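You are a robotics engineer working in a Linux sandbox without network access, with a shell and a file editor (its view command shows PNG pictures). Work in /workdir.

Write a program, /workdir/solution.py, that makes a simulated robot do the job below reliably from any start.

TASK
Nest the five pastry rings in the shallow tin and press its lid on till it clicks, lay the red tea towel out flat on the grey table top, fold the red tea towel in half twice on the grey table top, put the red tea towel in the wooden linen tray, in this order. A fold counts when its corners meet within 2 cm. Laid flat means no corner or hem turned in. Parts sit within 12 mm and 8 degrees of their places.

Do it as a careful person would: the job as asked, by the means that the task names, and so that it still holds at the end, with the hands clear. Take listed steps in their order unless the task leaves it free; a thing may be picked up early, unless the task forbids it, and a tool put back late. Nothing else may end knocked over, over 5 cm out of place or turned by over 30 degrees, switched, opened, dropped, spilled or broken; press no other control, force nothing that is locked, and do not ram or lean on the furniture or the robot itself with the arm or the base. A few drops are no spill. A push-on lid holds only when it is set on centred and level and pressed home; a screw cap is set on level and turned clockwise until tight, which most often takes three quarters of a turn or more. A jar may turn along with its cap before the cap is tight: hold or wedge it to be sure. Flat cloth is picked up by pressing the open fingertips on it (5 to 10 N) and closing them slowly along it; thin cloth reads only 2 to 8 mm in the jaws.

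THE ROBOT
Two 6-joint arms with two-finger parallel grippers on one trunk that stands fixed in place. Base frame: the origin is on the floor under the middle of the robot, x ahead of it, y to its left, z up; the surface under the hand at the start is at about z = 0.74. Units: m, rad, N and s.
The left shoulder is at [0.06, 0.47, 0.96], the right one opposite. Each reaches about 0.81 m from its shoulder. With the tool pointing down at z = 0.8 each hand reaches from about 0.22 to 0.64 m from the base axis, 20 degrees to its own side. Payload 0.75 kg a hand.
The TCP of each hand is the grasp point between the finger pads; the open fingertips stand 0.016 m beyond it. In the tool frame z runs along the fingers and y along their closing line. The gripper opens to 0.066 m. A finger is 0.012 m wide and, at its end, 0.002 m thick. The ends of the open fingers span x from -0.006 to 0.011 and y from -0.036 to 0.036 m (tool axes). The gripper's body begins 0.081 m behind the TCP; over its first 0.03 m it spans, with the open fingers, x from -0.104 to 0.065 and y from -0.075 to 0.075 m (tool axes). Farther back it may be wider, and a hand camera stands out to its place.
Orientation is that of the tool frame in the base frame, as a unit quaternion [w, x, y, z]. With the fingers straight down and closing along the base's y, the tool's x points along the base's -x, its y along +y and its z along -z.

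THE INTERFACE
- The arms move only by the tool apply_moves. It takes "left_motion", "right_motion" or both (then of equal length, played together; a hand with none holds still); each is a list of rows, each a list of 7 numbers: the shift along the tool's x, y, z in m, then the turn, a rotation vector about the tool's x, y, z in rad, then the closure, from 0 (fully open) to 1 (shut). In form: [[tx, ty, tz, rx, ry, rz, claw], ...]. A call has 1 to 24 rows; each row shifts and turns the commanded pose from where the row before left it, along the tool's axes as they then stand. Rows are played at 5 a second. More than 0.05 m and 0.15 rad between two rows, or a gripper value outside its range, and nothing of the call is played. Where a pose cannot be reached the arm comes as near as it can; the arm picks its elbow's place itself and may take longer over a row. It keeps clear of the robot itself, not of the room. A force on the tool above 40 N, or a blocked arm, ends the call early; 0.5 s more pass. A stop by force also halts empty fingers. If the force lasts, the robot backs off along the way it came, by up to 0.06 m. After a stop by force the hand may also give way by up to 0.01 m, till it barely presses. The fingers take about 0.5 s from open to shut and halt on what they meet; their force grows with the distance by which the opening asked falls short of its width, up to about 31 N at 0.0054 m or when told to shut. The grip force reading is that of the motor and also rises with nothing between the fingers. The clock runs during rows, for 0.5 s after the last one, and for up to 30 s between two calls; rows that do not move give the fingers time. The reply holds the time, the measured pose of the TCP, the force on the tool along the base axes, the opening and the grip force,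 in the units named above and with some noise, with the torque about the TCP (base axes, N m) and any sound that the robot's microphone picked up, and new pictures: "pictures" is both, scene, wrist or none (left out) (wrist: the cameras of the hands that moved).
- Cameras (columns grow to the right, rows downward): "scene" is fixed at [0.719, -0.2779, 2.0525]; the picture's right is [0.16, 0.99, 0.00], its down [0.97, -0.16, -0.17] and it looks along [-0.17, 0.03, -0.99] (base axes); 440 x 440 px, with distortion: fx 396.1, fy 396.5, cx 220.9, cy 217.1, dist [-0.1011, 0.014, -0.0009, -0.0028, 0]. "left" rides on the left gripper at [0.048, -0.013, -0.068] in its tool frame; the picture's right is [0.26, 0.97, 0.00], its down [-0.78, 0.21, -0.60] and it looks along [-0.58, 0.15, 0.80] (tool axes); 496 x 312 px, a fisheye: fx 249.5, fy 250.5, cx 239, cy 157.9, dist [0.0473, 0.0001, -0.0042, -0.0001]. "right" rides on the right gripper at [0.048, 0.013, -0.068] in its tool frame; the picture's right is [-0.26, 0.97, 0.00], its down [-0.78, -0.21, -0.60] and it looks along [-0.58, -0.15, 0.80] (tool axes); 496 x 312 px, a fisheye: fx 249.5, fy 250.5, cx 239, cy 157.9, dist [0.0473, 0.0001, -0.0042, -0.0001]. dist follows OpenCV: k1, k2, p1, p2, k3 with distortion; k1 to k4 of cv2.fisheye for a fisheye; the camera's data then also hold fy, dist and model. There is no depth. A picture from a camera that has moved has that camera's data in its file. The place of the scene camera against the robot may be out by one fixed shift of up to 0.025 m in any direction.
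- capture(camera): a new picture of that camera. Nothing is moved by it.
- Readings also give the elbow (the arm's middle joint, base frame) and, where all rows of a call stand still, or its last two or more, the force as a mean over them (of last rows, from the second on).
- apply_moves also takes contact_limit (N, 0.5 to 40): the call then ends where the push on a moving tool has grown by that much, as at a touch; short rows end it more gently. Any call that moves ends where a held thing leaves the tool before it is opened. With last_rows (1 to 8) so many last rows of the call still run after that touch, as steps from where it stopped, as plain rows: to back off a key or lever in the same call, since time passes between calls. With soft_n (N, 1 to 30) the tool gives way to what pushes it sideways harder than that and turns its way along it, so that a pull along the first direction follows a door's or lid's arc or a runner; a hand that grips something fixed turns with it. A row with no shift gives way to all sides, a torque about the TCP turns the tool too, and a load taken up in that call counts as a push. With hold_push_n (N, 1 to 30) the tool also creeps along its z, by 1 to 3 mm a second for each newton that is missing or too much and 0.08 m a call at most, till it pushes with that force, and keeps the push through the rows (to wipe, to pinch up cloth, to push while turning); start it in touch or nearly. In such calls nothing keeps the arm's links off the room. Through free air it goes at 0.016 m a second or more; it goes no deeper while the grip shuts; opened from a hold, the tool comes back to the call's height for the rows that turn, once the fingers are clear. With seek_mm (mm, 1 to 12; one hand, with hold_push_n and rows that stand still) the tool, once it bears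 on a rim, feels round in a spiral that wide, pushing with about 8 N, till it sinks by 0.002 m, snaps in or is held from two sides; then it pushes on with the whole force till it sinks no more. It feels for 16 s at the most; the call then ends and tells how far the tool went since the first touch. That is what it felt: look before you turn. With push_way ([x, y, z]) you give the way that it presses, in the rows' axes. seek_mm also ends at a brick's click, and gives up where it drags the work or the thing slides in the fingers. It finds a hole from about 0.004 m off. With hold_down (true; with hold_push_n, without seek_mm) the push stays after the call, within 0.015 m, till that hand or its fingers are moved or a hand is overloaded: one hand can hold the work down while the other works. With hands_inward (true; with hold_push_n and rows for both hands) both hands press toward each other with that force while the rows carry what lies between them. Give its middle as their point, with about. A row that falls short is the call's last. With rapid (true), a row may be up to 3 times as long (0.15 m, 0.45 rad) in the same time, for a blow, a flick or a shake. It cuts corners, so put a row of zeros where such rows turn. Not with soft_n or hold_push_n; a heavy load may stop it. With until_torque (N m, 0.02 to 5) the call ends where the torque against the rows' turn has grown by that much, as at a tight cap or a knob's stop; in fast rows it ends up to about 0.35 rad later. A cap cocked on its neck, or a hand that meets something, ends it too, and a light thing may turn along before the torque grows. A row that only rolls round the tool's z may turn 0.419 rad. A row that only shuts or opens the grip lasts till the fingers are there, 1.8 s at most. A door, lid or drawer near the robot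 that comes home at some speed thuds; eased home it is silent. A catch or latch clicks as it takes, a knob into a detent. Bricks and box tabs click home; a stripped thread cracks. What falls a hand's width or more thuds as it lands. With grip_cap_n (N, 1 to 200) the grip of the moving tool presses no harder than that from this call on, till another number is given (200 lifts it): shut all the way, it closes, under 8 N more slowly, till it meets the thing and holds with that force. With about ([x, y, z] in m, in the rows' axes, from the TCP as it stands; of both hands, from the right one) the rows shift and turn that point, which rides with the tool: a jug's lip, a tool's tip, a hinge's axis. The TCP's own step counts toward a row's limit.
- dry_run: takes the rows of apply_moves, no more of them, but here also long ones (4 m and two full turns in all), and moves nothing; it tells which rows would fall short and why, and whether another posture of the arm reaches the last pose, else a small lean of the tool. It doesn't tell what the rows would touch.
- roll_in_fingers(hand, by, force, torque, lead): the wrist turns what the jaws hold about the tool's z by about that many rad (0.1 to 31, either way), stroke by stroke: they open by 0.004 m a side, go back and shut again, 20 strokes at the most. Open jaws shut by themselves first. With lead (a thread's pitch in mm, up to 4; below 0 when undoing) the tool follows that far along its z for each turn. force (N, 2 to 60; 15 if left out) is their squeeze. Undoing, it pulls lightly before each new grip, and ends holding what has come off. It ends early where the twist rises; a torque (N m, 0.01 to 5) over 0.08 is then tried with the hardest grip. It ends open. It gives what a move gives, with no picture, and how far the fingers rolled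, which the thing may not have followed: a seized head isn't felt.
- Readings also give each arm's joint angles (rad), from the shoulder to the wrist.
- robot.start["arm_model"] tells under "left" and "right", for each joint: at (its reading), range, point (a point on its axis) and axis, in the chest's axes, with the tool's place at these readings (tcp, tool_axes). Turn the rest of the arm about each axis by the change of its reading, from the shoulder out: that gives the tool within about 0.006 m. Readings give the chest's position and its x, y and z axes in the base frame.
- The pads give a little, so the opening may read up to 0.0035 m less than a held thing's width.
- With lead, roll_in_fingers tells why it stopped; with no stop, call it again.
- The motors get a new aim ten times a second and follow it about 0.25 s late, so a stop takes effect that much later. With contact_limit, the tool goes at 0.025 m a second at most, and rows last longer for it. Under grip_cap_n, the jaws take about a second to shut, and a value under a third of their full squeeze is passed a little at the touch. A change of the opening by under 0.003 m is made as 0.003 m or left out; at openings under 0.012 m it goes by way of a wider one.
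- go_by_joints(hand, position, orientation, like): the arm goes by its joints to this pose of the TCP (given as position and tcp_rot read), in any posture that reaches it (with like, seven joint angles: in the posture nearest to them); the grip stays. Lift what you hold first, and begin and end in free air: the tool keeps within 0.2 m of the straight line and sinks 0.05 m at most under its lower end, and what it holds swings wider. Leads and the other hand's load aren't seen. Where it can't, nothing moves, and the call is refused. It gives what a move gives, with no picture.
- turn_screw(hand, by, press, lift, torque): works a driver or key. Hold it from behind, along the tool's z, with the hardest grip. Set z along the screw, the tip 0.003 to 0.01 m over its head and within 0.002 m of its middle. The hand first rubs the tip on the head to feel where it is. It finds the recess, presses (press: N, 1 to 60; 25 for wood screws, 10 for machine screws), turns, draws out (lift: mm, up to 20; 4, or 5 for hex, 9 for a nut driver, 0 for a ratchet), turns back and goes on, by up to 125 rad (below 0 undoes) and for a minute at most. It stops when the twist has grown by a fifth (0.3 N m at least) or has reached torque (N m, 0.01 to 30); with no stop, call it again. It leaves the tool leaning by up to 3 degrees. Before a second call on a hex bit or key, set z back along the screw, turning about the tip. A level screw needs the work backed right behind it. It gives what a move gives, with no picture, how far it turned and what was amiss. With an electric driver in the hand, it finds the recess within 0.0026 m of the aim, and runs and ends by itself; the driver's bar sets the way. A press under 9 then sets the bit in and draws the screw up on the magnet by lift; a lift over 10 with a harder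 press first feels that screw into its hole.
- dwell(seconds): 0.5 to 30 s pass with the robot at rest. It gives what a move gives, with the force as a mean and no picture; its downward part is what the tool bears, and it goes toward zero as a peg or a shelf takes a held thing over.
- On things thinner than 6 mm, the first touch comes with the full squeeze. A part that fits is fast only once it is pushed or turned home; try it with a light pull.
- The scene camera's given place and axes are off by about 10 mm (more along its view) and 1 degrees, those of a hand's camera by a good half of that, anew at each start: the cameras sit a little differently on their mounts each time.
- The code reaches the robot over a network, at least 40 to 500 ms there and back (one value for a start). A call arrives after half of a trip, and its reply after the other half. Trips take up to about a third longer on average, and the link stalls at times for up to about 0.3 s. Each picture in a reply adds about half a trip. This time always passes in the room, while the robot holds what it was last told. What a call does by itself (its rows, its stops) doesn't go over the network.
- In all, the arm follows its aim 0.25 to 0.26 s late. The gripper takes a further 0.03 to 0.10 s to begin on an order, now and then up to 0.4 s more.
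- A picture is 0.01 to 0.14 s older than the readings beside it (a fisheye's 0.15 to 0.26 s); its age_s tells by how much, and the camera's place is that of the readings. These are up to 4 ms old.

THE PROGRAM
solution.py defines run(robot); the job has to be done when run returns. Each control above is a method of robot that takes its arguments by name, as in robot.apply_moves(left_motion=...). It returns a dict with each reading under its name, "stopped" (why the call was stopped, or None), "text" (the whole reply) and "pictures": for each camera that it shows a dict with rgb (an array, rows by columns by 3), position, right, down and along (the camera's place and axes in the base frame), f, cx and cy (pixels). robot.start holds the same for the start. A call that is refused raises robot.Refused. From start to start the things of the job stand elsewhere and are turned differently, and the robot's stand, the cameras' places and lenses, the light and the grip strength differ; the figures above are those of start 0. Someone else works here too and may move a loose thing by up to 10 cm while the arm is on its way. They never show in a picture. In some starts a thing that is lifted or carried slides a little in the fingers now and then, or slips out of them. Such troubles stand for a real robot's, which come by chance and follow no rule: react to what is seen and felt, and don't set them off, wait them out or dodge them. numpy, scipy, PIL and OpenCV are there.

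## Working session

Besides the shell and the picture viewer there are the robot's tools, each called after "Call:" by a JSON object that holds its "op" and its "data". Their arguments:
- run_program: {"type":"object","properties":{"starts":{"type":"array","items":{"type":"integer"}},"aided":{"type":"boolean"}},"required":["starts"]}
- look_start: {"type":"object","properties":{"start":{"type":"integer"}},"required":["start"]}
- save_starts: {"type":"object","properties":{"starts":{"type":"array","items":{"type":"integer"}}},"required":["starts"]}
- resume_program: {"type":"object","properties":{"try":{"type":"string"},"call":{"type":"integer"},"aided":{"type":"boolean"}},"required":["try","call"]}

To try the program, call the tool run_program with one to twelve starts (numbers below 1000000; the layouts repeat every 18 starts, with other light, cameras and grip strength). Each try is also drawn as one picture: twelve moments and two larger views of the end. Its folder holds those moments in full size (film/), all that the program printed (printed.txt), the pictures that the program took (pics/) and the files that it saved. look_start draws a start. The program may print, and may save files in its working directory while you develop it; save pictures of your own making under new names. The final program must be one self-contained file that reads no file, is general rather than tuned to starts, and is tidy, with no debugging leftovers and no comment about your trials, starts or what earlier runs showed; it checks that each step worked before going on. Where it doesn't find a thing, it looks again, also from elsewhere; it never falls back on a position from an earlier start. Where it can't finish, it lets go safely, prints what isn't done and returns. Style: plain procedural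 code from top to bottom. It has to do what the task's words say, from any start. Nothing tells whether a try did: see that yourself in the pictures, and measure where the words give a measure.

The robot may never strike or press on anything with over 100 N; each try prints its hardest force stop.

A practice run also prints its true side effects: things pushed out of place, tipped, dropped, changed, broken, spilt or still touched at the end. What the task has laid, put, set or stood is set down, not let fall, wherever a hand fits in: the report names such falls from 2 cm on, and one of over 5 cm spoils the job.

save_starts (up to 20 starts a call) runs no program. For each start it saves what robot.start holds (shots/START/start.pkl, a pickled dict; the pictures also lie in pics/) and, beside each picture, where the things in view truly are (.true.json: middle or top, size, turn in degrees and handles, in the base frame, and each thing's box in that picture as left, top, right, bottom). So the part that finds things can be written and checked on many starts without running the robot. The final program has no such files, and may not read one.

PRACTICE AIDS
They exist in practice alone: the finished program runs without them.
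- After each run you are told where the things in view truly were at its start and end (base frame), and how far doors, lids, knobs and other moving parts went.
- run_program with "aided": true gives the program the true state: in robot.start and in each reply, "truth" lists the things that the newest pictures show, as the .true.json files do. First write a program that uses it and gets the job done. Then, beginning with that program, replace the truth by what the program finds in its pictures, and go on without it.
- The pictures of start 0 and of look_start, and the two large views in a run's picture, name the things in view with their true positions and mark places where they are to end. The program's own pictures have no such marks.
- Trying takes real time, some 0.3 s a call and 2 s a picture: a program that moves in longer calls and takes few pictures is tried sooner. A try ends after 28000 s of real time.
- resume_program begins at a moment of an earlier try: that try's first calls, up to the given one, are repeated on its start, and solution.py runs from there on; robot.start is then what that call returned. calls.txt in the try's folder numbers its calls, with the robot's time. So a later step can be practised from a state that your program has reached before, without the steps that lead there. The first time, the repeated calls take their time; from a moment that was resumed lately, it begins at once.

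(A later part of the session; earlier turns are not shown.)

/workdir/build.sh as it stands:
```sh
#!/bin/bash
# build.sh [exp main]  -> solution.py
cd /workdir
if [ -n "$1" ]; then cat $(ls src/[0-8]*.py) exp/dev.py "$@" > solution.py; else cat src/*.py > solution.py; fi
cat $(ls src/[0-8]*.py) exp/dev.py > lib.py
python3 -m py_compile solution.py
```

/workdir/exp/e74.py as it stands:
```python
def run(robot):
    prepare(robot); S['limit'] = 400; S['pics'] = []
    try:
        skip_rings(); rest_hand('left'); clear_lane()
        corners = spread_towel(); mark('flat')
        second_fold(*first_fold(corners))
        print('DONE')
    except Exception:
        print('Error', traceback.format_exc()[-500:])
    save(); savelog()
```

```bash
cd /workdir && cat src/10_base.py src/20_motion.py
```

```text
"""Nest the pastry rings in the tin, press its lid on, then spread, fold and put away the tea towel."""
import cv2
import numpy as np
from scipy import ndimage, sparse
from scipy.linalg import block_diag
from scipy.optimize import least_squares, minimize
from scipy.sparse.csgraph import connected_components
from scipy.spatial import cKDTree
from scipy.spatial.transform import Rotation

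HANDS = ('left', 'right')
SIDE = {'left': 1.0, 'right': -1.0}
UP = np.array([0.0, 0.0, 1.0])
JAW = 0.066                 # widest opening
TIP = 0.016                 # fingertips beyond the TCP
FINGER = [(0.016, -0.002, 0.009, 0.002), (-0.010, -0.008, 0.012, 0.011), (-0.035, -0.014, 0.016, 0.025),
          (-0.055, -0.020, 0.020, 0.050), (-0.068, -0.030, 0.005, 0.050)]   # sections: z, least x, most x, thickness
GRIPPER = np.array([[x, side * y, -0.081] for x, y in ((0.072, 0.04), (0.02, 0.078), (-0.045, 0.05)) for side in (-1, 1)])
TRUNK = np.array([0.162, 0.91])     # front and top of the platform that the arms stand on
UPPER_ARM = np.array([0.05955, 0.0, 0.3])
FOREARM = 0.3
WRIST = 0.1998
JOINT_LOW = np.array([-2.9, -1.7, 0.25, -2.9, 0.25, -2.9])
JOINT_HIGH = np.array([2.9, 1.195, 3.0, 2.9, 2.15, 2.9])
MID_POSTURE = np.array([0.7, 0.4, 1.4, 0.0, 1.4, 0.7])

S = {}                      # what is known about the robot and the table right now


class Trouble(Exception):
    """A step could not be done."""


# ---------------------------------------------------------------- geometry

def unit(v):
    v = np.asarray(v, float)
    return v / np.maximum(np.linalg.norm(v, axis=-1, keepdims=True), 1e-12)


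def norm(v):
    return np.linalg.norm(v, axis=-1)


def rot(v):
    return cv2.Rodrigues(np.asarray(v, float))[0]


def rotvec(R):
    return Rotation.from_matrix(R).as_rotvec()


def rot_z(a):
    c, s = np.cos(a), np.sin(a)
    return np.array([[c, -s, 0], [s, c, 0], [0, 0, 1.0]])


def rot_y(a):
    c, s = np.cos(a), np.sin(a)
    return np.array([[c, 0, s], [0, 1.0, 0], [-s, 0, c]])


def swing(a, b):
    """The smallest turn that takes direction a to direction b."""
    axis = np.cross(a, b)
    return rot(unit(axis) * np.arctan2(norm(axis), np.dot(a, b)))


def degrees_between(a, b):
    return np.degrees(np.arccos(np.clip(unit(a) @ unit(b), -1, 1)))


def heading(v):
    return np.degrees(np.arctan2(v[1], v[0]))


def level(degrees):
    """The level direction with this heading."""
    return np.array([np.cos(np.radians(degrees)), np.sin(np.radians(degrees)), 0.0])


def at_height(p, z):
    return np.array([p[0], p[1], z])


def hand_axes(yaw=0.0, tilt=0.0, roll=0.0):
    """Fingers down and camera facing heading yaw; tilt swings the fingertips forward (degrees)."""
    return rot_z(np.radians(yaw)) @ rot_y(-np.radians(tilt)) @ rot([np.radians(roll), 0, 0]) @ np.diag([-1.0, 1.0, -1.0])


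# ---------------------------------------------------------------- arm model

def shoulder(h):
    return np.array([0.06, 0.47 * SIDE[h], 0.96])


def forward(h, q):
    """Tool pose of the ideal arm at joint angles q."""
    s = -SIDE[h]
    upper = rot_z(s * q[0]) @ rot_y(q[1])
    fore = upper @ rot_y(q[2])
    R = fore @ rot_z(s * q[3]) @ rot_y(q[4]) @ rot_z(s * q[5])
    return shoulder(h) + upper @ UPPER_ARM + FOREARM * fore[:, 2] + WRIST * R[:, 2], R


def inverse(h, p, R):
    """Joint angles of the ideal arm, elbow up; the arm is stretched toward a pose that is too far."""
    s = -SIDE[h]
    w = p - WRIST * R[:, 2] - shoulder(h)
    turn = np.arctan2(w[1], w[0])
    length, crook = norm(UPPER_ARM), np.arctan2(UPPER_ARM[0], UPPER_ARM[2])
    bend = np.arccos(np.clip((w @ w - length ** 2 - FOREARM ** 2) / (2 * length * FOREARM), -1, 1))
    lean = np.arctan2(np.hypot(w[0], w[1]), w[2]) - np.arctan2(FOREARM * np.sin(bend), length + FOREARM * np.cos(bend))
    M = (rot_z(turn) @ rot_y(lean + bend)).T @ R
    return np.array([s * turn, lean - crook, bend + crook, s * np.arctan2(M[1, 2], M[0, 2]),
                     np.arccos(np.clip(M[2, 2], -1, 1)), s * np.arctan2(M[2, 1], -M[2, 0])])


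def true_tool(h, q, errors):
    """Tool pose at read joint angles q. errors: joint zeros, camera mount, arm base, joint gains (6 each)."""
    p, R = forward(h, q + errors[:6] + errors[18:24] * (q - MID_POSTURE))
    B = rot(errors[15:18])
    return shoulder(h) + errors[12:15] + B @ (p - shoulder(h)), B @ R


def true_camera(h, q, errors):
    p, R = true_tool(h, q, errors)
    place, axes = S['mount'][h]
    return p + R @ (place + errors[6:9]), R @ rot(errors[9:12]) @ axes


def joints_for(h, p, R):
    """The joint readings at which the tool truly has this pose."""
    e = S['errors'][h]
    B = rot(e[15:18])
    q = inverse(h, shoulder(h) + B.T @ (p - shoulder(h) - e[12:15]), B.T @ R)
    return (q - e[:6] + e[18:24] * MID_POSTURE) / (1 + e[18:24])


def slack(h, p, R):
    """How far the joints stay from their ends (rad) and the gripper from the trunk (0.1 m); below 0 is out of reach."""
    q = joints_for(h, p, R)
    p, R = forward(h, q)
    body = p + GRIPPER @ R.T
    return min(np.min(q - JOINT_LOW), np.min(JOINT_HIGH - q), 10 * np.min(np.max(body[:, ::2] - TRUNK, axis=1)))


def read_pose(h):
    w, x, y, z = S['reading'][h + '_tcp_rot']
    return np.array(S['reading'][h + '_position'], float), Rotation.from_quat([x, y, z, w]).as_matrix()


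def read_joints(h):
    return inverse(h, *read_pose(h))


def tool(h):
    """Where the tool truly is."""
    return true_tool(h, read_joints(h), S['errors'][h])


def gap(h):
    return S['reading'][h + '_finger_gap']


# ---------------------------------------------------------------- moving

def call(control, **arguments):
    reply = getattr(S['robot'], control)(**arguments)
    S['reading'] = {**S['reading'], **reply}
    S['heard'] += str(reply.get('heard') or '')
    return reply


def play(paths, claws=None, pictures=None, **options):
    """Send the hands through lists of commanded poses, one pose a row. Returns the last reply."""
    count = len(next(iter(paths.values())))
    for first in range(0, count, 24):
        motions = {}
        for h, poses in paths.items():
            rows = []
            for k in range(first, min(first + 24, count)):
                (p0, R0), (p, R) = S['command'][h], poses[k]
                if claws and h in claws:
                    S['claw'][h] = float(np.clip(claws[h][k], 0, 1))
                rows.append([float(v) for v in (*(R0.T @ (p - p0)), *rotvec(R0.T @ R), S['claw'][h])])
                S['command'][h] = (p, R)
            motions[h + '_motion'] = rows
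        if pictures and first + 24 >= count:
            options['pictures'] = pictures
        reply = call('apply_moves', **motions, **options)
        if reply['stopped'] or 'out of reach' in reply['text']:
            print('a move fell short:', reply['stopped'] or [reply[k] for k in reply if 'out of reach' in k])
            for h in paths:
                S['command'][h] = read_pose(h)
                S['adrift'].add(h)
            break
    return reply


def between(a, b, t):
    return a[0] + t * (b[0] - a[0]), a[1] @ rot(t * rotvec(a[1].T @ b[1]))


def eased(courses, speed, spin=0.6):
    """Rows along routes of commanded poses, with a soft start and end so that the arm does not overshoot."""
    cost = np.max([[max(norm(b[0] - a[0]) / speed, norm(rotvec(a[1].T @ b[1])) / spin, 1e-6)
                    for a, b in zip(route, route[1:])] for route in courses.values()], axis=0)
    marks = np.r_[0, np.cumsum(cost)] / 0.2
    for count in range(1, 400):
        k = np.arange(count)
        pace = np.minimum(1.0, np.minimum((k + 1) / 2.5, ((count - k) / 4.0) ** 1.5))
        if pace.sum() >= marks[-1]:
            break
    places = np.interp(np.cumsum(pace) / pace.sum() * marks[-1], marks, np.arange(len(marks)))
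    index = np.minimum(places.astype(int), len(cost) - 1)
    return {h: [between(route[i], route[i + 1], t - i) for i, t in zip(index, places)] for h, route in courses.items()}


def friction_lead(h, q, ways):
    """How far the command must lie beyond q for the joints to get there, moving these ways (-1 to 1)."""
    load = 1.0 + 2.6 * np.sin(q[1]) + 1.0 * np.sin(q[1] + q[2])
    rising = np.array([-0.006, -0.008 * load, -0.008, -0.006, -0.007, -0.006])
    sinking = np.array([0.006, 0.007, 0.012, 0.006, 0.007, 0.006])
    share = (np.clip(ways, -1, 1) + 1) / 2
    learned = S['lead'][h]
    return (1 - share) * (rising + learned[0]) + share * (sinking + learned[1])


def travel(ways, speed=0.22, claws=None, rest=0, **options):
    """Take the hands through lists of true poses (of equal length)."""
    courses, ends = {}, {}
    for h, poses in ways.items():
        before, last = read_joints(h), tool(h)
        courses[h] = [S['command'][h]]
        for pose in poses:
            q = joints_for(h, *pose)
            share = min(1.0, 0.03 / max(norm(pose[0] - last[0]), 0.2 * norm(rotvec(last[1].T @ pose[1])), 1e-6))
            near = before if share == 1.0 else joints_for(h, *between(pose, last, share))
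            way = np.clip((q - near) / 0.0012, -1, 1)
            courses[h].append(forward(h, q + friction_lead(h, q, way)))
            before, last = q, pose
        ends[h] = (q, way)
    paths = {h: path + path[-1:] * rest for h, path in eased(courses, speed).items()}
    count = len(next(iter(paths.values())))
    reply = play(paths, {h: [c] * count for h, c in (claws or {}).items()}, **options)
    S['last aim'] = ends
    return reply


def move(h, p, R, claw=None, **options):
    return travel({h: [(np.asarray(p, float), R)]}, claws=None if claw is None else {h: claw}, **options)


def learn_friction(h):
    """Take what the last move through free air left over into the lead of later ones."""
    q, way = S['last aim'][h]
    miss = np.clip(q - read_joints(h), -0.012, 0.012) * (np.abs(way) > 0.9)
    S['lead'][h] += np.array([np.where(way < 0, 0.7, 0.3), np.where(way > 0, 0.7, 0.3)]) * miss
    S['lead'][h] = np.clip(S['lead'][h], -0.025, 0.025)


def settle_both(poses, within=0.0015, tries=2, **options):
    """Move one or both hands through free air, then take up what the joints' friction has left over."""
    for _ in range(tries):
        reply = travel({h: [pose] for h, pose in poses.items()}, **{'speed': 0.1, **options})
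        for h in poses:
            learn_friction(h)
        if all(norm(tool(h)[0] - p) < within for h, (p, R) in poses.items()):
            break
    return reply


def settle(h, p, R, within=0.0008, tries=3, **options):
    return settle_both({h: (p, R)}, within, tries, **options)


def resync(h):
    """Bring the robot's aim and ours together again after a move that fell short."""
    p, R = read_pose(h)
    x, y, z, w = Rotation.from_matrix(R).as_quat()
    try:
        call('go_by_joints', hand=h, position=p.tolist(), orientation=[w, x, y, z])
    except S['robot'].Refused:
        pass
    S['command'][h] = (p, R)
    S['adrift'].discard(h)


def raised(pose, height):
    return at_height(pose[0], max(pose[0][2], height)), pose[1]


def routes(starts, goals):
    """Poses from start to goal for each hand, straight in the joints so that none passes its end, and without a dip."""
    ends = {h: (joints_for(h, *starts[h]), joints_for(h, *goals[h])) for h in goals}
    steps = np.linspace(0, 1, int(max(np.abs(b - a).max() for a, b in ends.values()) / 0.15) + 2)[1:]
    return {h: [raised(true_tool(h, a + t * (b - a), S['errors'][h]), min(starts[h][0][2], goals[h][0][2])) for t in steps]
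            for h, (a, b) in ends.items()}


def fly_both(goals, height, claw=None, **options):
    """One or both hands go up to a safe height, across, and down to their goals."""
    for h in S['adrift'] & set(goals):
        resync(h)
    starts = {h: raised(tool(h), height) for h in goals}
    across = routes(starts, {h: raised(goal, height) for h, goal in goals.items()})
    up = int(any(starts[h][0][2] > tool(h)[0][2] + 0.003 for h in goals))
    down = int(any(p[2] < height for p, _ in goals.values()))
    return travel({h: [starts[h]] * up + across[h] + [goals[h]] * down for h in goals},
                  claws=None if claw is None else {h: claw for h in goals}, **options)


def fly(h, goal, height, claw=None, **options):
    return fly_both({h: goal}, height, claw, **options)


def handiest(h, choices, hindrance=None):
    """Of choices (cost, pose, more places to be reached with its axes), the pose that suits the arm best."""
    best = (np.inf, None)
    for cost, (p, R), places in sorted(choices, key=lambda choice: choice[0]):
        if cost >= best[0]:
            break
        room = min(slack(h, place, R) for place in (p, *places))
        cost += 15 * max(0.0, 0.14 - room) + 50 * max(0.0, 0.04 - room)
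        if cost < best[0] and room > 0:
            best = min(best, (cost + (hindrance(p, R) if hindrance else 0), (p, R)), key=lambda choice: choice[0])
    if best[1] is None:
        raise Trouble('a place is out of reach')
    return best[1]


def claw_for(width):
    return 1 - min(width, JAW) / JAW


def jaws(widths, rows=3, **options):
    """Open or shut the fingers gradually while the hands stay."""
    claws = {h: list(np.linspace(S['claw'][h], claw_for(w), rows + 1)[1:]) + [claw_for(w)] for h, w in widths.items()}
    return play({h: [S['command'][h]] * (rows + 1) for h in widths}, claws, **options)


def begin(robot):
    S.update(robot=robot, reading=dict(robot.start), adrift=set(), heard='', held=None, things={})
    S['command'] = {h: read_pose(h) for h in HANDS}
    S['claw'] = {h: claw_for(gap(h)) for h in HANDS}
    S['errors'] = {h: np.zeros(24) for h in HANDS}
    S['lead'] = {h: np.zeros((2, 6)) for h in HANDS}
```

```bash
cd /workdir && ./build.sh exp/e74.py && ls runs | tail -3
```

```text
117_start47
117_start48
117_start49
```

Call:
{"op": "run_program", "data": {"starts": [41,42,44,48,40,46,47,49,43,38], "aided": true}}

```text
start 41: the program ran to its end; ended at 396 s after 246 calls; force stops 0; side effects: linen tray was pushed out of place; picture: runs/118_start41/film.png
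truly, at the start (base frame, m): shallow tin middle [0.338, 0.166, 0.759], turned -108.0 degrees; purple pastry ring middle [0.456, 0.371, 0.752], turned 179.0 degrees; blue pastry ring middle [0.243, 0.141, 0.761], turned 46.0 degrees; green pastry ring middle [0.257, 0.271, 0.767], turned -37.0 degrees; yellow pastry ring middle [0.371, 0.332, 0.767], turned -79.0 degrees; red pastry ring middle [0.486, 0.227, 0.767], turned -75.0 degrees; deep tin lid middle [0.625, 0.229, 0.771], turned 159.0 degrees; red tea towel middle [0.437, -0.071, 0.757], its own corners [[0.315, 0.003, 0.77], [0.35, -0.191, 0.741], [0.578, -0.159, 0.755], [0.561, -0.004, 0.741]], 25% lying open; grey table top top [0.598, -0.073, 0.74], turned -90.0 degrees; linen tray top [0.438, -0.357, 0.746], turned -74.0 degrees; pastry board middle [0.376, 0.244, 0.746], turned -92.0 degrees; wooden coaster middle [0.585, 0.176, 0.744], turned -92.0 degrees; wooden linen tray middle [0.438, -0.357, 0.757], turned -74.0 degrees; blue washing tub middle [0.618, 0.442, 0.772], turned -90.0 degrees
truly, at the end (base frame, m): shallow tin middle [0.338, 0.166, 0.759], turned -108.0 degrees; purple pastry ring middle [0.456, 0.371, 0.752], turned 179.0 degrees; blue pastry ring middle [0.243, 0.141, 0.761], turned 46.0 degrees; green pastry ring middle [0.257, 0.271, 0.767], turned -37.0 degrees; yellow pastry ring middle [0.371, 0.332, 0.767], turned -79.0 degrees; red pastry ring middle [0.486, 0.227, 0.767], turned -75.0 degrees; deep tin lid middle [0.625, 0.23, 0.771], turned 158.0 degrees; red tea towel middle [0.401, -0.06, 0.745], its own corners [[0.493, -0.169, 0.743], [0.492, -0.176, 0.747], [0.491, -0.176, 0.749], [0.491, -0.16, 0.741]], 26% lying open; grey table top top [0.598, -0.073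, 0.74], turned -90.0 degrees; linen tray top [0.456, -0.49, 0.746], turned -78.0 degrees; wooden coaster middle [0.582, 0.177, 0.744], turned -93.0 degrees; pastry board middle [0.376, 0.244, 0.746], turned -92.0 degrees; wooden linen tray middle [0.456, -0.49, 0.757], turned -78.0 degrees; icing leaflet middle [0.887, -0.303, 0.873], turned -90.0 degrees; blue washing tub middle [0.618, 0.442, 0.772], turned -90.0 degrees

start 42: the program ran to its end; ended at 347 s after 214 calls; force stops 0; side effects: linen tray was pushed out of place; picture: runs/118_start42/film.png
truly, at the start (base frame, m): shallow tin middle [0.354, 0.111, 0.759], turned -103.0 degrees; purple pastry ring middle [0.514, 0.174, 0.752], turned -89.0 degrees; blue pastry ring middle [0.43, 0.274, 0.767], turned -86.0 degrees; green pastry ring middle [0.248, 0.197, 0.767], turned 59.0 degrees; yellow pastry ring middle [0.365, 0.294, 0.762], turned -95.0 degrees; red pastry ring middle [0.472, 0.095, 0.767], turned -122.0 degrees; deep tin lid middle [0.616, 0.169, 0.775], turned 26.0 degrees; red tea towel middle [0.437, -0.121, 0.757], its own corners [[0.315, -0.047, 0.77], [0.35, -0.241, 0.741], [0.578, -0.209, 0.755], [0.561, -0.054, 0.741]], 25% lying open; grey table top top [0.598, -0.123, 0.74], turned -90.0 degrees; linen tray top [0.451, -0.472, 0.746], turned -106.0 degrees; wooden linen tray middle [0.451, -0.472, 0.757], turned -106.0 degrees
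truly, at the end (base frame, m): shallow tin middle [0.354, 0.111, 0.759], turned -103.0 degrees; purple pastry ring middle [0.514, 0.174, 0.752], turned -89.0 degrees; green pastry ring middle [0.248, 0.197, 0.767], turned 59.0 degrees; yellow pastry ring middle [0.365, 0.294, 0.762], turned -95.0 degrees; red pastry ring middle [0.533, 0.097, 0.755], turned -108.0 degrees; deep tin lid middle [0.616, 0.169, 0.775], turned 26.0 degrees; red tea towel middle [0.42, -0.091, 0.745], its own corners [[0.513, -0.187, 0.747], [0.527, -0.171, 0.741], [0.537, -0.176, 0.747], [0.513, -0.193, 0.744]], 27% lying open; grey table top top [0.598, -0.123, 0.74], turned -90.0 degrees; linen tray top [0.444, -0.533, 0.746], turned -102.0 degrees; wooden coaster middle [0.593, 0.146, 0.744], turned -71.0 degrees; pastry board middle [0.361, 0.183, 0.746], turned -88.0 degrees; blue washing tub middle [0.618, 0.392, 0.772], turned -90.0 degrees; wooden linen tray middle [0.444, -0.533, 0.757], turned -102.0 degrees; candle leaflet middle [0.887, 0.107, 0.873], turned -90.0 degrees; icing leaflet middle [0.887, -0.353, 0.873], turned -90.0 degrees

start 44: the program ran to its end; ended at 405 s after 207 calls; force stops 0; side effects: linen tray was pushed out of place; gingham is still touched; picture: runs/118_start44/film.png
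truly, at the start (base frame, m): shallow tin middle [0.366, 0.179, 0.759], turned -88.0 degrees; purple pastry ring middle [0.493, 0.307, 0.767], turned 92.0 degrees; blue pastry ring middle [0.278, 0.152, 0.767], turned 23.0 degrees; green pastry ring middle [0.437, 0.336, 0.762], turned 56.0 degrees; yellow pastry ring middle [0.27, 0.272, 0.767], turned -86.0 degrees; red pastry ring middle [0.499, 0.171, 0.767], turned -44.0 degrees; deep tin lid middle [0.632, 0.175, 0.773], turned -2.0 degrees; red tea towel middle [0.437, -0.071, 0.757], its own corners [[0.315, 0.003, 0.77], [0.35, -0.191, 0.741], [0.578, -0.159, 0.755], [0.561, -0.004, 0.741]], 25% lying open; grey table top top [0.598, -0.073, 0.74], turned -90.0 degrees; linen tray top [0.421, -0.427, 0.746], turned -108.0 degrees; pastry board middle [0.364, 0.224, 0.746], turned -88.0 degrees; wooden coaster middle [0.572, 0.179, 0.744], turned -100.0 degrees
truly, at the end (base frame, m): shallow tin middle [0.366, 0.179, 0.759], turned -88.0 degrees; purple pastry ring middle [0.493, 0.307, 0.767], turned 92.0 degrees; blue pastry ring middle [0.278, 0.152, 0.767], turned 23.0 degrees; green pastry ring middle [0.437, 0.336, 0.762], turned 56.0 degrees; yellow pastry ring middle [0.27, 0.272, 0.767], turned -86.0 degrees; red pastry ring middle [0.499, 0.171, 0.767], turned -44.0 degrees; deep tin lid middle [0.632, 0.175, 0.773], turned -2.0 degrees; red tea towel middle [0.373, -0.085, 0.765], its own corners [[0.479, -0.181, 0.756], [0.393, -0.162, 0.86], [0.395, -0.16, 0.848], [0.502, -0.177, 0.741]], 27% lying open; grey table top top [0.598, -0.073, 0.74], turned -90.0 degrees; pastry board middle [0.364, 0.224, 0.746], turned -88.0 degrees; wooden coaster middle [0.572, 0.179, 0.744], turned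 -100.0 degrees; wooden linen tray middle [0.409, -0.501, 0.757], turned -103.0 degrees

start 48: the program ran to its end; ended at 400 s after 226 calls; force stops 0; side effects: gingham is still touched; picture: runs/118_start48/film.png
truly, at the start (base frame, m): shallow tin middle [0.381, 0.109, 0.759], turned 143.0 degrees; purple pastry ring middle [0.295, 0.259, 0.767], turned -95.0 degrees; blue pastry ring middle [0.294, 0.105, 0.767], turned 61.0 degrees; green pastry ring middle [0.239, 0.279, 0.763], turned -2.0 degrees; yellow pastry ring middle [0.378, 0.242, 0.767], turned 103.0 degrees; red pastry ring middle [0.262, 0.198, 0.767], turned 162.0 degrees; deep tin lid middle [0.567, 0.167, 0.775], turned -17.0 degrees; red tea towel middle [0.437, -0.121, 0.757], its own corners [[0.315, -0.047, 0.77], [0.35, -0.241, 0.741], [0.578, -0.209, 0.755], [0.561, -0.054, 0.741]], 25% lying open; grey table top top [0.598, -0.123, 0.74], turned -90.0 degrees; linen tray top [0.424, -0.471, 0.746], turned -84.0 degrees; pastry board middle [0.357, 0.174, 0.746], turned -94.0 degrees; wooden linen tray middle [0.424, -0.471, 0.757], turned -84.0 degrees; wooden coaster middle [0.59, 0.167, 0.744], turned -114.0 degrees
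truly, at the end (base frame, m): shallow tin middle [0.381, 0.109, 0.759], turned 143.0 degrees; blue pastry ring middle [0.294, 0.105, 0.767], turned 61.0 degrees; green pastry ring middle [0.239, 0.279, 0.763], turned -2.0 degrees; yellow pastry ring middle [0.378, 0.242, 0.767], turned 103.0 degrees; red pastry ring middle [0.262, 0.198, 0.767], turned 162.0 degrees; deep tin lid middle [0.567, 0.167, 0.775], turned -17.0 degrees; red tea towel middle [0.42, -0.111, 0.748], its own corners [[0.511, -0.207, 0.758], [0.474, -0.18, 0.793], [0.476, -0.18, 0.782], [0.531, -0.198, 0.744]], 24% lying open; grey table top top [0.598, -0.123, 0.74], turned -90.0 degrees; linen tray top [0.43, -0.521, 0.746], turned -85.0 degrees; pastry board middle [0.357, 0.174, 0.746], turned -94.0 degrees; wooden coaster middle [0.59, 0.167, 0.744], turned -114.0 degrees; wooden linen tray middle [0.43, -0.521, 0.757], turned -85.0 degrees; icing leaflet middle [0.887, -0.353, 0.873], turned -90.0 degrees

start 40: the program ran to its end; ended at 402 s after 252 calls; force stops 0; side effects: linen tray was pushed out of place; picture: runs/118_start40/film.png
truly, at the start (base frame, m): shallow tin middle [0.366, 0.131, 0.759], turned -87.0 degrees; purple pastry ring middle [0.309, 0.199, 0.767], turned -61.0 degrees; blue pastry ring middle [0.534, 0.192, 0.756], turned -86.0 degrees; green pastry ring middle [0.241, 0.251, 0.767], turned 44.0 degrees; yellow pastry ring middle [0.401, 0.253, 0.767], turned -49.0 degrees; red pastry ring middle [0.449, 0.093, 0.767], turned -174.0 degrees; deep tin lid middle [0.62, 0.172, 0.775], turned 9.0 degrees; red tea towel middle [0.437, -0.121, 0.757], its own corners [[0.315, -0.047, 0.77], [0.35, -0.241, 0.741], [0.578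, -0.209, 0.755], [0.561, -0.054, 0.741]], 25% lying open; grey table top top [0.598, -0.123, 0.74], turned -90.0 degrees; linen tray top [0.462, -0.46, 0.746], turned -82.0 degrees
truly, at the end (base frame, m): shallow tin middle [0.366, 0.131, 0.759], turned -87.0 degrees; purple pastry ring middle [0.309, 0.199, 0.767], turned -61.0 degrees; blue pastry ring middle [0.534, 0.192, 0.756], turned -86.0 degrees; green pastry ring middle [0.241, 0.251, 0.767], turned 44.0 degrees; yellow pastry ring middle [0.401, 0.253, 0.767], turned -49.0 degrees; red pastry ring middle [0.449, 0.094, 0.767], turned -175.0 degrees; deep tin lid middle [0.62, 0.172, 0.775], turned 9.0 degrees; red tea towel middle [0.376, -0.074, 0.746], its own corners [[0.464, -0.13, 0.743], [0.472, -0.135, 0.744], [0.455, -0.179, 0.751], [0.465, -0.184, 0.741]], 25% lying open; grey table top top [0.598, -0.123, 0.74], turned -90.0 degrees; linen tray top [0.468, -0.512, 0.746], turned -83.0 degrees; pastry board middle [0.364, 0.176, 0.746], turned -87.0 degrees; wooden coaster middle [0.612, 0.156, 0.744], turned -58.0 degrees; wooden linen tray middle [0.468, -0.512, 0.757], turned -83.0 degrees; blue washing tub middle [0.644, 0.381, 0.772], turned -88.0 degrees

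start 46: the program ran to its end; ended at 397 s after 254 calls; force stops 0; side effects: linen tray was pushed out of place; picture: runs/118_start46/film.png
truly, at the start (base frame, m): shallow tin middle [0.297, 0.083, 0.757], turned -64.0 degrees; purple pastry ring middle [0.306, 0.219, 0.767], turned -155.0 degrees; blue pastry ring middle [0.301, 0.168, 0.767], turned -133.0 degrees; green pastry ring middle [0.281, 0.278, 0.767], turned -109.0 degrees; yellow pastry ring middle [0.389, 0.269, 0.767], turned 112.0 degrees; red pastry ring middle [0.476, 0.136, 0.767], turned -92.0 degrees; deep tin lid middle [0.636, 0.139, 0.773], turned -176.0 degrees; red tea towel middle [0.437, -0.121, 0.757], its own corners [[0.315, -0.048, 0.77], [0.35, -0.241, 0.741], [0.578, -0.209, 0.755], [0.561, -0.054, 0.741]], 25% lying open; grey table top top [0.598, -0.123, 0.74], turned -90.0 degrees; linen tray top [0.455, -0.428, 0.746], turned -114.0 degrees; pastry board middle [0.382, 0.183, 0.746], turned -92.0 degrees; wooden linen tray middle [0.455, -0.428, 0.757], turned -114.0 degrees
truly, at the end (base frame, m): shallow tin middle [0.297, 0.083, 0.757], turned -64.0 degrees; purple pastry ring middle [0.306, 0.219, 0.767], turned -155.0 degrees; blue pastry ring middle [0.301, 0.168, 0.767], turned -133.0 degrees; green pastry ring middle [0.281, 0.278, 0.767], turned -109.0 degrees; yellow pastry ring middle [0.389, 0.269, 0.767], turned 112.0 degrees; red pastry ring middle [0.476, 0.136, 0.767], turned -92.0 degrees; deep tin lid middle [0.636, 0.139, 0.773], turned -176.0 degrees; red tea towel middle [0.405, -0.078, 0.746], its own corners [[0.466, -0.19, 0.745], [0.504, -0.178, 0.746], [0.51, -0.174, 0.746], [0.465, -0.213, 0.741]], 27%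 lying open; grey table top top [0.598, -0.123, 0.74], turned -90.0 degrees; linen tray top [0.432, -0.566, 0.746], turned -101.0 degrees; pastry board middle [0.382, 0.183, 0.746], turned -92.0 degrees; wooden coaster middle [0.61, 0.193, 0.744], turned -71.0 degrees; blue washing tub middle [0.645, 0.383, 0.772], turned -92.0 degrees; wooden linen tray middle [0.432, -0.566, 0.757], turned -101.0 degrees; icing leaflet middle [0.887, -0.353, 0.873], turned -90.0 degrees; candle leaflet middle [0.887, 0.107, 0.873], turned -90.0 degrees

start 47: the program ran to its end; ended at 401 s after 244 calls; force stops 0; side effects: gingham is still touched; picture: runs/118_start47/film.png
truly, at the start (base frame, m): shallow tin middle [0.332, 0.1, 0.759], turned 13.0 degrees; purple pastry ring middle [0.261, 0.174, 0.767], turned -63.0 degrees; blue pastry ring middle [0.249, 0.092, 0.767], turned -169.0 degrees; green pastry ring middle [0.375, 0.183, 0.767], turned -49.0 degrees; yellow pastry ring middle [0.377, 0.275, 0.762], turned -71.0 degrees; red pastry ring middle [0.484, 0.217, 0.767], turned 163.0 degrees; deep tin lid middle [0.629, 0.218, 0.771], turned -122.0 degrees; red tea towel middle [0.437, -0.121, 0.757], its own corners [[0.315, -0.047, 0.77], [0.35, -0.241, 0.741], [0.578, -0.209, 0.755], [0.561, -0.054, 0.741]], 25% lying open; grey table top top [0.598, -0.123, 0.74], turned -90.0 degrees; linen tray top [0.441, -0.479, 0.746], turned -88.0 degrees; pastry board middle [0.363, 0.165, 0.746], turned -92.0 degrees; wooden linen tray middle [0.441, -0.479, 0.757], turned -88.0 degrees; wooden coaster middle [0.583, 0.167, 0.744], turned -92.0 degrees
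truly, at the end (base frame, m): shallow tin middle [0.332, 0.1, 0.759], turned 13.0 degrees; purple pastry ring middle [0.261, 0.174, 0.767], turned -63.0 degrees; blue pastry ring middle [0.249, 0.092, 0.767], turned -169.0 degrees; green pastry ring middle [0.375, 0.183, 0.767], turned -49.0 degrees; yellow pastry ring middle [0.377, 0.275, 0.762], turned -71.0 degrees; red pastry ring middle [0.484, 0.217, 0.767], turned 163.0 degrees; deep tin lid middle [0.629, 0.218, 0.771], turned -122.0 degrees; red tea towel middle [0.363, -0.092, 0.747], its own corners [[0.443, -0.173, 0.745], [0.454, -0.187, 0.748], [0.445, -0.201, 0.741], [0.448, -0.203, 0.74]], 24% lying open; grey table top top [0.598, -0.123, 0.74], turned -90.0 degrees; linen tray top [0.443, -0.506, 0.746], turned -89.0 degrees; pastry board middle [0.363, 0.165, 0.746], turned -92.0 degrees; wooden coaster middle [0.583, 0.167, 0.744], turned -92.0 degrees; wooden linen tray middle [0.443, -0.506, 0.757], turned -89.0 degrees; blue washing tub middle [0.651, 0.38, 0.772], turned -91.0 degrees; icing leaflet middle [0.887, -0.353, 0.873], turned -90.0 degrees

start 49: the program ran to its end; ended at 401 s after 244 calls; force stops 0; side effects: pr ring2 on the floor; linen tray was pushed out of place; gingham is still touched; picture: runs/118_start49/film.png
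truly, at the start (base frame, m): shallow tin middle [0.378, 0.142, 0.759], turned -90.0 degrees; purple pastry ring middle [0.451, 0.268, 0.767], turned 160.0 degrees; blue pastry ring middle [0.286, 0.187, 0.767], turned -111.0 degrees; green pastry ring middle [0.247, 0.089, 0.762], turned 102.0 degrees; yellow pastry ring middle [0.368, 0.223, 0.767], turned 149.0 degrees; red pastry ring middle [0.498, 0.116, 0.767], turned -30.0 degrees; deep tin lid middle [0.548, 0.223, 0.771], turned 54.0 degrees; red tea towel middle [0.437, -0.121, 0.757], its own corners [[0.315, -0.047, 0.77], [0.35, -0.241, 0.741], [0.578, -0.209, 0.755], [0.561, -0.054, 0.741]], 25% lying open; grey table top top [0.598, -0.123, 0.74], turned -90.0 degrees; linen tray top [0.452, -0.434, 0.746], turned -78.0 degrees; pastry board middle [0.378, 0.187, 0.746], turned -90.0 degrees; wooden coaster middle [0.588, 0.167, 0.744], turned -90.0 degrees; blue washing tub middle [0.63, 0.388, 0.772], turned -91.0 degrees; wooden linen tray middle [0.452, -0.434, 0.757], turned -78.0 degrees
truly, at the end (base frame, m): shallow tin middle [0.378, 0.143, 0.759], turned -90.0 degrees; purple pastry ring middle [0.452, 0.269, 0.767], turned 160.0 degrees; blue pastry ring middle [0.286, 0.189, 0.767], turned -111.0 degrees; yellow pastry ring middle [0.369, 0.224, 0.767], turned 149.0 degrees; red pastry ring middle [0.499, 0.117, 0.767], turned -30.0 degrees; deep tin lid middle [0.548, 0.223, 0.771], turned 54.0 degrees; red tea towel middle [0.399, -0.081, 0.747], its own corners [[0.483, -0.193, 0.752], [0.43, -0.159, 0.785], [0.436, -0.16, 0.767], [0.496, -0.18, 0.741]], 24% lying open; grey table top top [0.598, -0.123, 0.74], turned -90.0 degrees; linen tray top [0.462, -0.5, 0.746], turned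 -80.0 degrees; pastry board middle [0.378, 0.188, 0.746], turned -90.0 degrees; wooden coaster middle [0.588, 0.167, 0.744], turned -90.0 degrees; wooden linen tray middle [0.462, -0.5, 0.757], turned -80.0 degrees; blue washing tub middle [0.63, 0.388, 0.772], turned -91.0 degrees

start 43: the program ran to its end; ended at 342 s after 170 calls; force stops 1, the hardest at 40 N; side effects: linen tray was pushed out of place; picture: runs/118_start43/film.png
truly, at the start (base frame, m): shallow tin middle [0.401, 0.094, 0.759], turned -3.0 degrees; purple pastry ring middle [0.465, 0.269, 0.767], turned 14.0 degrees; blue pastry ring middle [0.29, 0.167, 0.767], turned -96.0 degrees; green pastry ring middle [0.25, 0.262, 0.767], turned -18.0 degrees; yellow pastry ring middle [0.323, 0.269, 0.767], turned -131.0 degrees; red pastry ring middle [0.487, 0.156, 0.767], turned 73.0 degrees; deep tin lid middle [0.595, 0.187, 0.775], turned 37.0 degrees; red tea towel middle [0.437, -0.121, 0.757], its own corners [[0.315, -0.047, 0.77], [0.35, -0.241, 0.741], [0.578, -0.209, 0.755], [0.561, -0.054, 0.741]], 25% lying open; grey table top top [0.598, -0.123, 0.74], turned -90.0 degrees; linen tray top [0.422, -0.475, 0.746], turned -81.0 degrees; pastry board middle [0.378, 0.187, 0.746], turned -90.0 degrees; wooden linen tray middle [0.422, -0.475, 0.757], turned -81.0 degrees; wooden coaster middle [0.614, 0.172, 0.744], turned -68.0 degrees
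truly, at the end (base frame, m): shallow tin middle [0.401, 0.094, 0.759], turned -3.0 degrees; purple pastry ring middle [0.465, 0.269, 0.767], turned 14.0 degrees; blue pastry ring middle [0.29, 0.167, 0.767], turned -96.0 degrees; green pastry ring middle [0.25, 0.262, 0.767], turned -18.0 degrees; yellow pastry ring middle [0.323, 0.269, 0.767], turned -131.0 degrees; red pastry ring middle [0.487, 0.156, 0.767], turned 73.0 degrees; deep tin lid middle [0.595, 0.187, 0.775], turned 37.0 degrees; red tea towel middle [0.477, -0.158, 0.742], its own corners [[0.239, 0.016, 0.741], [0.241, -0.321, 0.741], [0.711, -0.334, 0.741], [0.652, 0.011, 0.743]], 93% lying open; grey table top top [0.598, -0.123, 0.74], turned -90.0 degrees; linen tray top [0.431, -0.544, 0.746], turned -83.0 degrees; pastry board middle [0.378, 0.187, 0.746], turned -90.0 degrees; wooden linen tray middle [0.431, -0.544, 0.757], turned -83.0 degrees; wooden coaster middle [0.614, 0.172, 0.744], turned -68.0 degrees

start 38: the program ran to its end; ended at 328 s after 166 calls; force stops 0; side effects: linen tray was pushed out of place; picture: runs/118_start38/film.png
truly, at the start (base frame, m): shallow tin middle [0.259, 0.143, 0.759], turned 101.0 degrees; purple pastry ring middle [0.431, 0.162, 0.767], turned -24.0 degrees; blue pastry ring middle [0.413, 0.212, 0.767], turned 146.0 degrees; green pastry ring middle [0.266, 0.226, 0.767], turned 68.0 degrees; yellow pastry ring middle [0.345, 0.186, 0.767], turned -91.0 degrees; red pastry ring middle [0.366, 0.052, 0.767], turned 147.0 degrees; deep tin lid middle [0.546, 0.066, 0.773], turned -76.0 degrees; red tea towel middle [0.387, -0.171, 0.757], its own corners [[0.265, -0.097, 0.77], [0.3, -0.291, 0.741], [0.528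, -0.259, 0.755], [0.511, -0.104, 0.741]], 25% lying open; grey table top top [0.548, -0.173, 0.74], turned -90.0 degrees; linen tray top [0.385, -0.451, 0.746], turned -92.0 degrees; pastry board middle [0.339, 0.131, 0.746], turned -91.0 degrees; wooden coaster middle [0.554, 0.122, 0.744], turned -100.0 degrees; wooden linen tray middle [0.385, -0.451, 0.757], turned -92.0 degrees; blue washing tub middle [0.568, 0.342, 0.772], turned -90.0 degrees
truly, at the end (base frame, m): shallow tin middle [0.259, 0.143, 0.759], turned 101.0 degrees; purple pastry ring middle [0.431, 0.162, 0.767], turned -24.0 degrees; blue pastry ring middle [0.413, 0.212, 0.767], turned 146.0 degrees; green pastry ring middle [0.266, 0.226, 0.767], turned 68.0 degrees; yellow pastry ring middle [0.345, 0.186, 0.767], turned -91.0 degrees; red pastry ring middle [0.366, 0.052, 0.767], turned 147.0 degrees; deep tin lid middle [0.546, 0.066, 0.773], turned -76.0 degrees; red tea towel middle [0.456, -0.179, 0.741], its own corners [[0.222, 0.031, 0.741], [0.208, -0.285, 0.741], [0.65, -0.378, 0.741], [0.684, -0.035, 0.741]], 96% lying open; grey table top top [0.548, -0.173, 0.74], turned -90.0 degrees; pastry board middle [0.339, 0.131, 0.746], turned -91.0 degrees; blue washing tub middle [0.568, 0.342, 0.772], turned -90.0 degrees; wooden coaster middle [0.554, 0.122, 0.744], turned -100.0 degrees; wooden linen tray middle [0.385, -0.534, 0.757], turned -90.0 degrees
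```

```bash
cd /workdir && cat o.sh && ./o.sh 118 'flat\?|FOLD1|turned|STACK|Error|Trouble|short' 170
```

```text
#!/bin/bash
# o.sh RUN pattern [width]
cd /workdir; for d in runs/$1_*; do echo "== ${d##*start}"; sed 's/np.float64//g; s/array//g' $d/out.txt | grep -E "$2" | cut -c1-${3:-170}; done
== 38
[144.8] flat? [[0.223, 0.018], [0.255, -0.342], [0.717, -0.341], [0.734, 0.008]] sides [0.361 0.462 0.35  0.511] filled [1. 1. 1. 1.] area 0.99 scores [0.93 0.74 0.96 0.9
[230.6] flat? [[0.215, -0.014], [0.244, -0.379], [0.704, -0.393], [0.711, -0.037]] sides [0.366 0.461 0.356 0.497] filled [1.   0.66 1.   1.  ] area 0.99 scores [0.93 0.7
[242.1] a move fell short: ["row 4 (row 4: the arm would meet the robot's body; short by 0.005 m and 0.0 rad)"]
[327.3] flat? [[0.227, 0.033], [0.221, -0.328], [0.676, -0.381], [0.715, -0.021]] sides [0.361 0.458 0.363 0.491] filled [1. 1. 1. 1.] area 0.98 scores [0.92 0.68 0.95 0.
[327.3] Error Traceback (most recent call last):
    raise Trouble('the towel would not lie flat')
<run_path>.Trouble: the towel would not lie flat
== 40
[149.8] flat? [[0.235, 0.058], [0.235, -0.291], [0.74, -0.295], [0.737, 0.051]] sides [0.349 0.505 0.346 0.502] filled [1. 1. 1. 1.] area 0.98 scores [0.94 0.92 0.87 0.94
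[246.7] FOLD1 A-D [-27, -13, 35] B-C [-19, 55, 33] C [567, -300, 742] D [548, 50, 741] top 0.78 open 0.48 spread 351
[288.9] turned A-D [-23, 49, 17] B-C [-4, 70, 6] C [288, -277, 743] D [620, -160, 741] top 0.771 open 0.48 spread 352
[310.4] turned A-D [-15, 52, 16] B-C [11, 73, 6] C [275, -229, 743] D [623, -178, 741] top 0.771 open 0.49 spread 352
[310.4] MARK turned 310.4
[401.7] Error  # dev
    if S['reading']['clock'] > S.get('limit', 1e9): raise RuntimeError('time limit')
RuntimeError: time limit
== 41
[137.1] flat? [[0.245, 0.076], [0.251, -0.271], [0.762, -0.266], [0.761, 0.086]] sides [0.347 0.511 0.352 0.516] filled [1. 1. 1. 1.] area 1.01 scores [0.93 0.91 0.94 0.9
[234.7] FOLD1 A-D [5, 1, 10] B-C [3, 9, -1] C [562, -247, 745] D [541, 98, 741] top 0.759 open 0.52 spread 346
[276.2] turned A-D [1, -5, 10] B-C [9, 1, 0] C [297, -220, 744] D [628, -121, 741] top 0.759 open 0.52 spread 346
[276.2] MARK turned 276.2
[390.6] STACK FOLD2 A,B,C from D [[2, -9, 2], [1, -16, 6], [0, -16, 8]] spread 18 xy 16
== 42
[135.4] flat? [[0.259, 0.05], [0.251, -0.298], [0.772, -0.314], [0.747, 0.049]] sides [0.348 0.521 0.363 0.488] filled [1. 1. 1. 1.] area 1.02 scores [0.87 0.92 0.91 0.88
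[227.1] FOLD1 A-D [-14, 0, 0] B-C [-12, 18, 12] C [543, -293, 743] D [537, 53, 758] top 0.763 open 0.51 spread 347
[263.2] turned A-D [-9, 9, 2] B-C [14, 17, 12] C [317, -250, 742] D [638, -110, 757] top 0.778 open 0.46 spread 351
[263.2] MARK turned 263.2
[341.5] STACK FOLD2 A,B,C from D [[0, 6, 3], [14, 22, -3], [24, 17, 3]] spread 30 xy 29
== 43
[148.5] flat? [[0.245, 0.023], [0.255, -0.328], [0.77, -0.314], [0.745, -0.005]] sides [0.351 0.516 0.31  0.501] filled [1.   1.   0.75 1.  ] area 0.97 scores [0.93 0.93 
[219.7] flat? [[0.227, 0.021], [0.259, -0.326], [0.732, -0.331], [0.686, 0.029]] sides [0.349 0.473 0.363 0.459] filled [1. 1. 1. 1.] area 0.94 scores [0.9  0.87 0.86 0.9
[255.3] a move fell short: stopped in row 6 (left hand): the held thing left the tool; the commanded pose is now the measured one
[292.6] a move fell short: stopped in row 6 (right hand): the held thing left the tool; the commanded pose is now the measured one
[338.3] a move fell short: stopped in row 6 (right hand): the force on the tool passed its limit at 40 N (the readings are from after the stop); the commanded pose is now
[342.1] Error solution.py", line 2180, in run
    raise Trouble('a corner of the towel could not be pinched up')
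<run_path>.Trouble: a corner of the towel could not be pinched up
== 44
[160.7] flat? [[0.247, 0.085], [0.253, -0.265], [0.764, -0.262], [0.761, 0.092]] sides [0.35  0.511 0.354 0.514] filled [1. 1. 1. 1.] area 1.02 scores [0.93 0.87 0.94 0.9
[276.9] FOLD1 A-D [1, -24, 15] B-C [-5, -1, 7] C [556, -271, 741] D [528, 81, 741] top 0.76 open 0.51 spread 354
[321.0] turned A-D [-23, -6, 15] B-C [-2, 5, 7] C [289, -229, 741] D [622, -121, 741] top 0.76 open 0.52 spread 351
[321.0] MARK turned 321.0
[404.6] Error                                                                     ~~~~~^^^^^^^^^^^^^
    if S['reading']['clock'] > S.get('limit', 1e9): raise RuntimeError('time limit')
RuntimeError: time limit
== 46
[145.4] flat? [[0.247, 0.022], [0.247, -0.328], [0.76, -0.335], [0.763, 0.018]] sides [0.35  0.513 0.353 0.516] filled [1. 1. 1. 1.] area 1.02 scores [0.93 0.91 0.93 0.93
[169.5] a move fell short: stopped in row 6 (right hand): the held thing left the tool; the commanded pose is now the measured one
[273.1] FOLD1 A-D [-29, -1, 8] B-C [-5, 11, 0] C [537, -302, 744] D [550, 47, 741] top 0.76 open 0.5 spread 349
[312.3] turned A-D [-10, 27, 8] B-C [12, 8, 1] C [295, -276, 743] D [637, -197, 741] top 0.763 open 0.5 spread 351
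[312.3] MARK turned 312.3
[392.4] STACK FOLD2 A,B,C from D [[1, 23, 4], [39, 35, 5], [45, 39, 5]] spread 60 xy 60
== 47
[143.3] flat? [[0.239, 0.042], [0.239, -0.305], [0.751, -0.312], [0.751, 0.038]] sides [0.348 0.512 0.35  0.512] filled [1. 1. 1. 1.] area 1.01 scores [0.94 0.91 0.93 0.9
[244.0] FOLD1 A-D [-30, -5, 10] B-C [5, 5, 2] C [548, -300, 743] D [533, 51, 741] top 0.764 open 0.52 spread 351
[282.6] turned A-D [-21, 21, 9] B-C [7, -1, 2] C [362, -298, 743] D [649, -94, 741] top 0.772 open 0.5 spread 352
[305.9] turned A-D [-11, 28, 9] B-C [6, -3, 2] C [285, -253, 743] D [626, -179, 741] top 0.764 open 0.51 spread 349
[305.9] MARK turned 305.9
[400.6] Error ile "solution.py", line 1950, in unroll
    if S['reading']['clock'] > S.get('limit', 1e9): raise RuntimeError('time limit')
RuntimeError: time limit
== 48
[152.3] flat? [[0.231, 0.038], [0.239, -0.311], [0.749, -0.299], [0.747, 0.047]] sides [0.348 0.51  0.345 0.516] filled [1. 1. 1. 1.] area 1.01 scores [0.93 0.89 0.92 0.9
[183.3] a move fell short: ["row 1 (row 1: the arm would meet the robot's body; short by 0.001 m and 0.052 rad)"]
[254.7] FOLD1 A-D [-12, -25, 18] B-C [-8, 1, 10] C [576, -337, 743] D [596, 17, 745] top 0.763 open 0.51 spread 355
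[296.9] turned A-D [-27, -4, 19] B-C [-3, 7, 10] C [337, -316, 743] D [656, -163, 744] top 0.763 open 0.51 spread 354
[319.2] turned A-D [-27, 2, 18] B-C [-1, 8, 10] C [295, -248, 743] D [639, -179, 745] top 0.763 open 0.51 spread 351
[319.2] MARK turned 319.2
[335.1] a move fell short: ["row 1 (row 1: the arm would meet the robot's body; short by 0.005 m and 0.0 rad)"]
[336.1] a move fell short: ["row 1 (row 1: the arm would meet the robot's body; short by 0.001 m and 0.052 rad)"]
[400.1] Error s.items()}, **{'speed': 0.1, **options})
    if S['reading']['clock'] > S.get('limit', 1e9): raise RuntimeError('time limit')
RuntimeError: time limit
== 49
[147.9] flat? [[0.239, 0.065], [0.243, -0.279], [0.736, -0.281], [0.754, 0.067]] sides [0.344 0.493 0.349 0.516] filled [1. 1. 1. 1.] area 0.98 scores [0.77 0.93 0.94 0.9
[291.8] FOLD1 A-D [1, -13, 2] B-C [8, -7, 3] C [545, -281, 741] D [575, 65, 741] top 0.76 open 0.48 spread 354
[334.9] turned A-D [-14, -8, 2] B-C [-4, -8, 4] C [296, -236, 741] D [635, -152, 741] top 0.76 open 0.48 spread 355
[334.9] MARK turned 334.9
[353.7] a move fell short: ["row 1 (row 1: the arm would meet the robot's body; short by 0.004 m and 0.0 rad)"]
[354.5] a move fell short: ["row 1 (row 1: the arm would meet the robot's body; short by 0.001 m and 0.052 rad)"]
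[401.4] Error ps(h)
    if S['reading']['clock'] > S.get('limit', 1e9): raise RuntimeError('time limit')
RuntimeError: time limit
```

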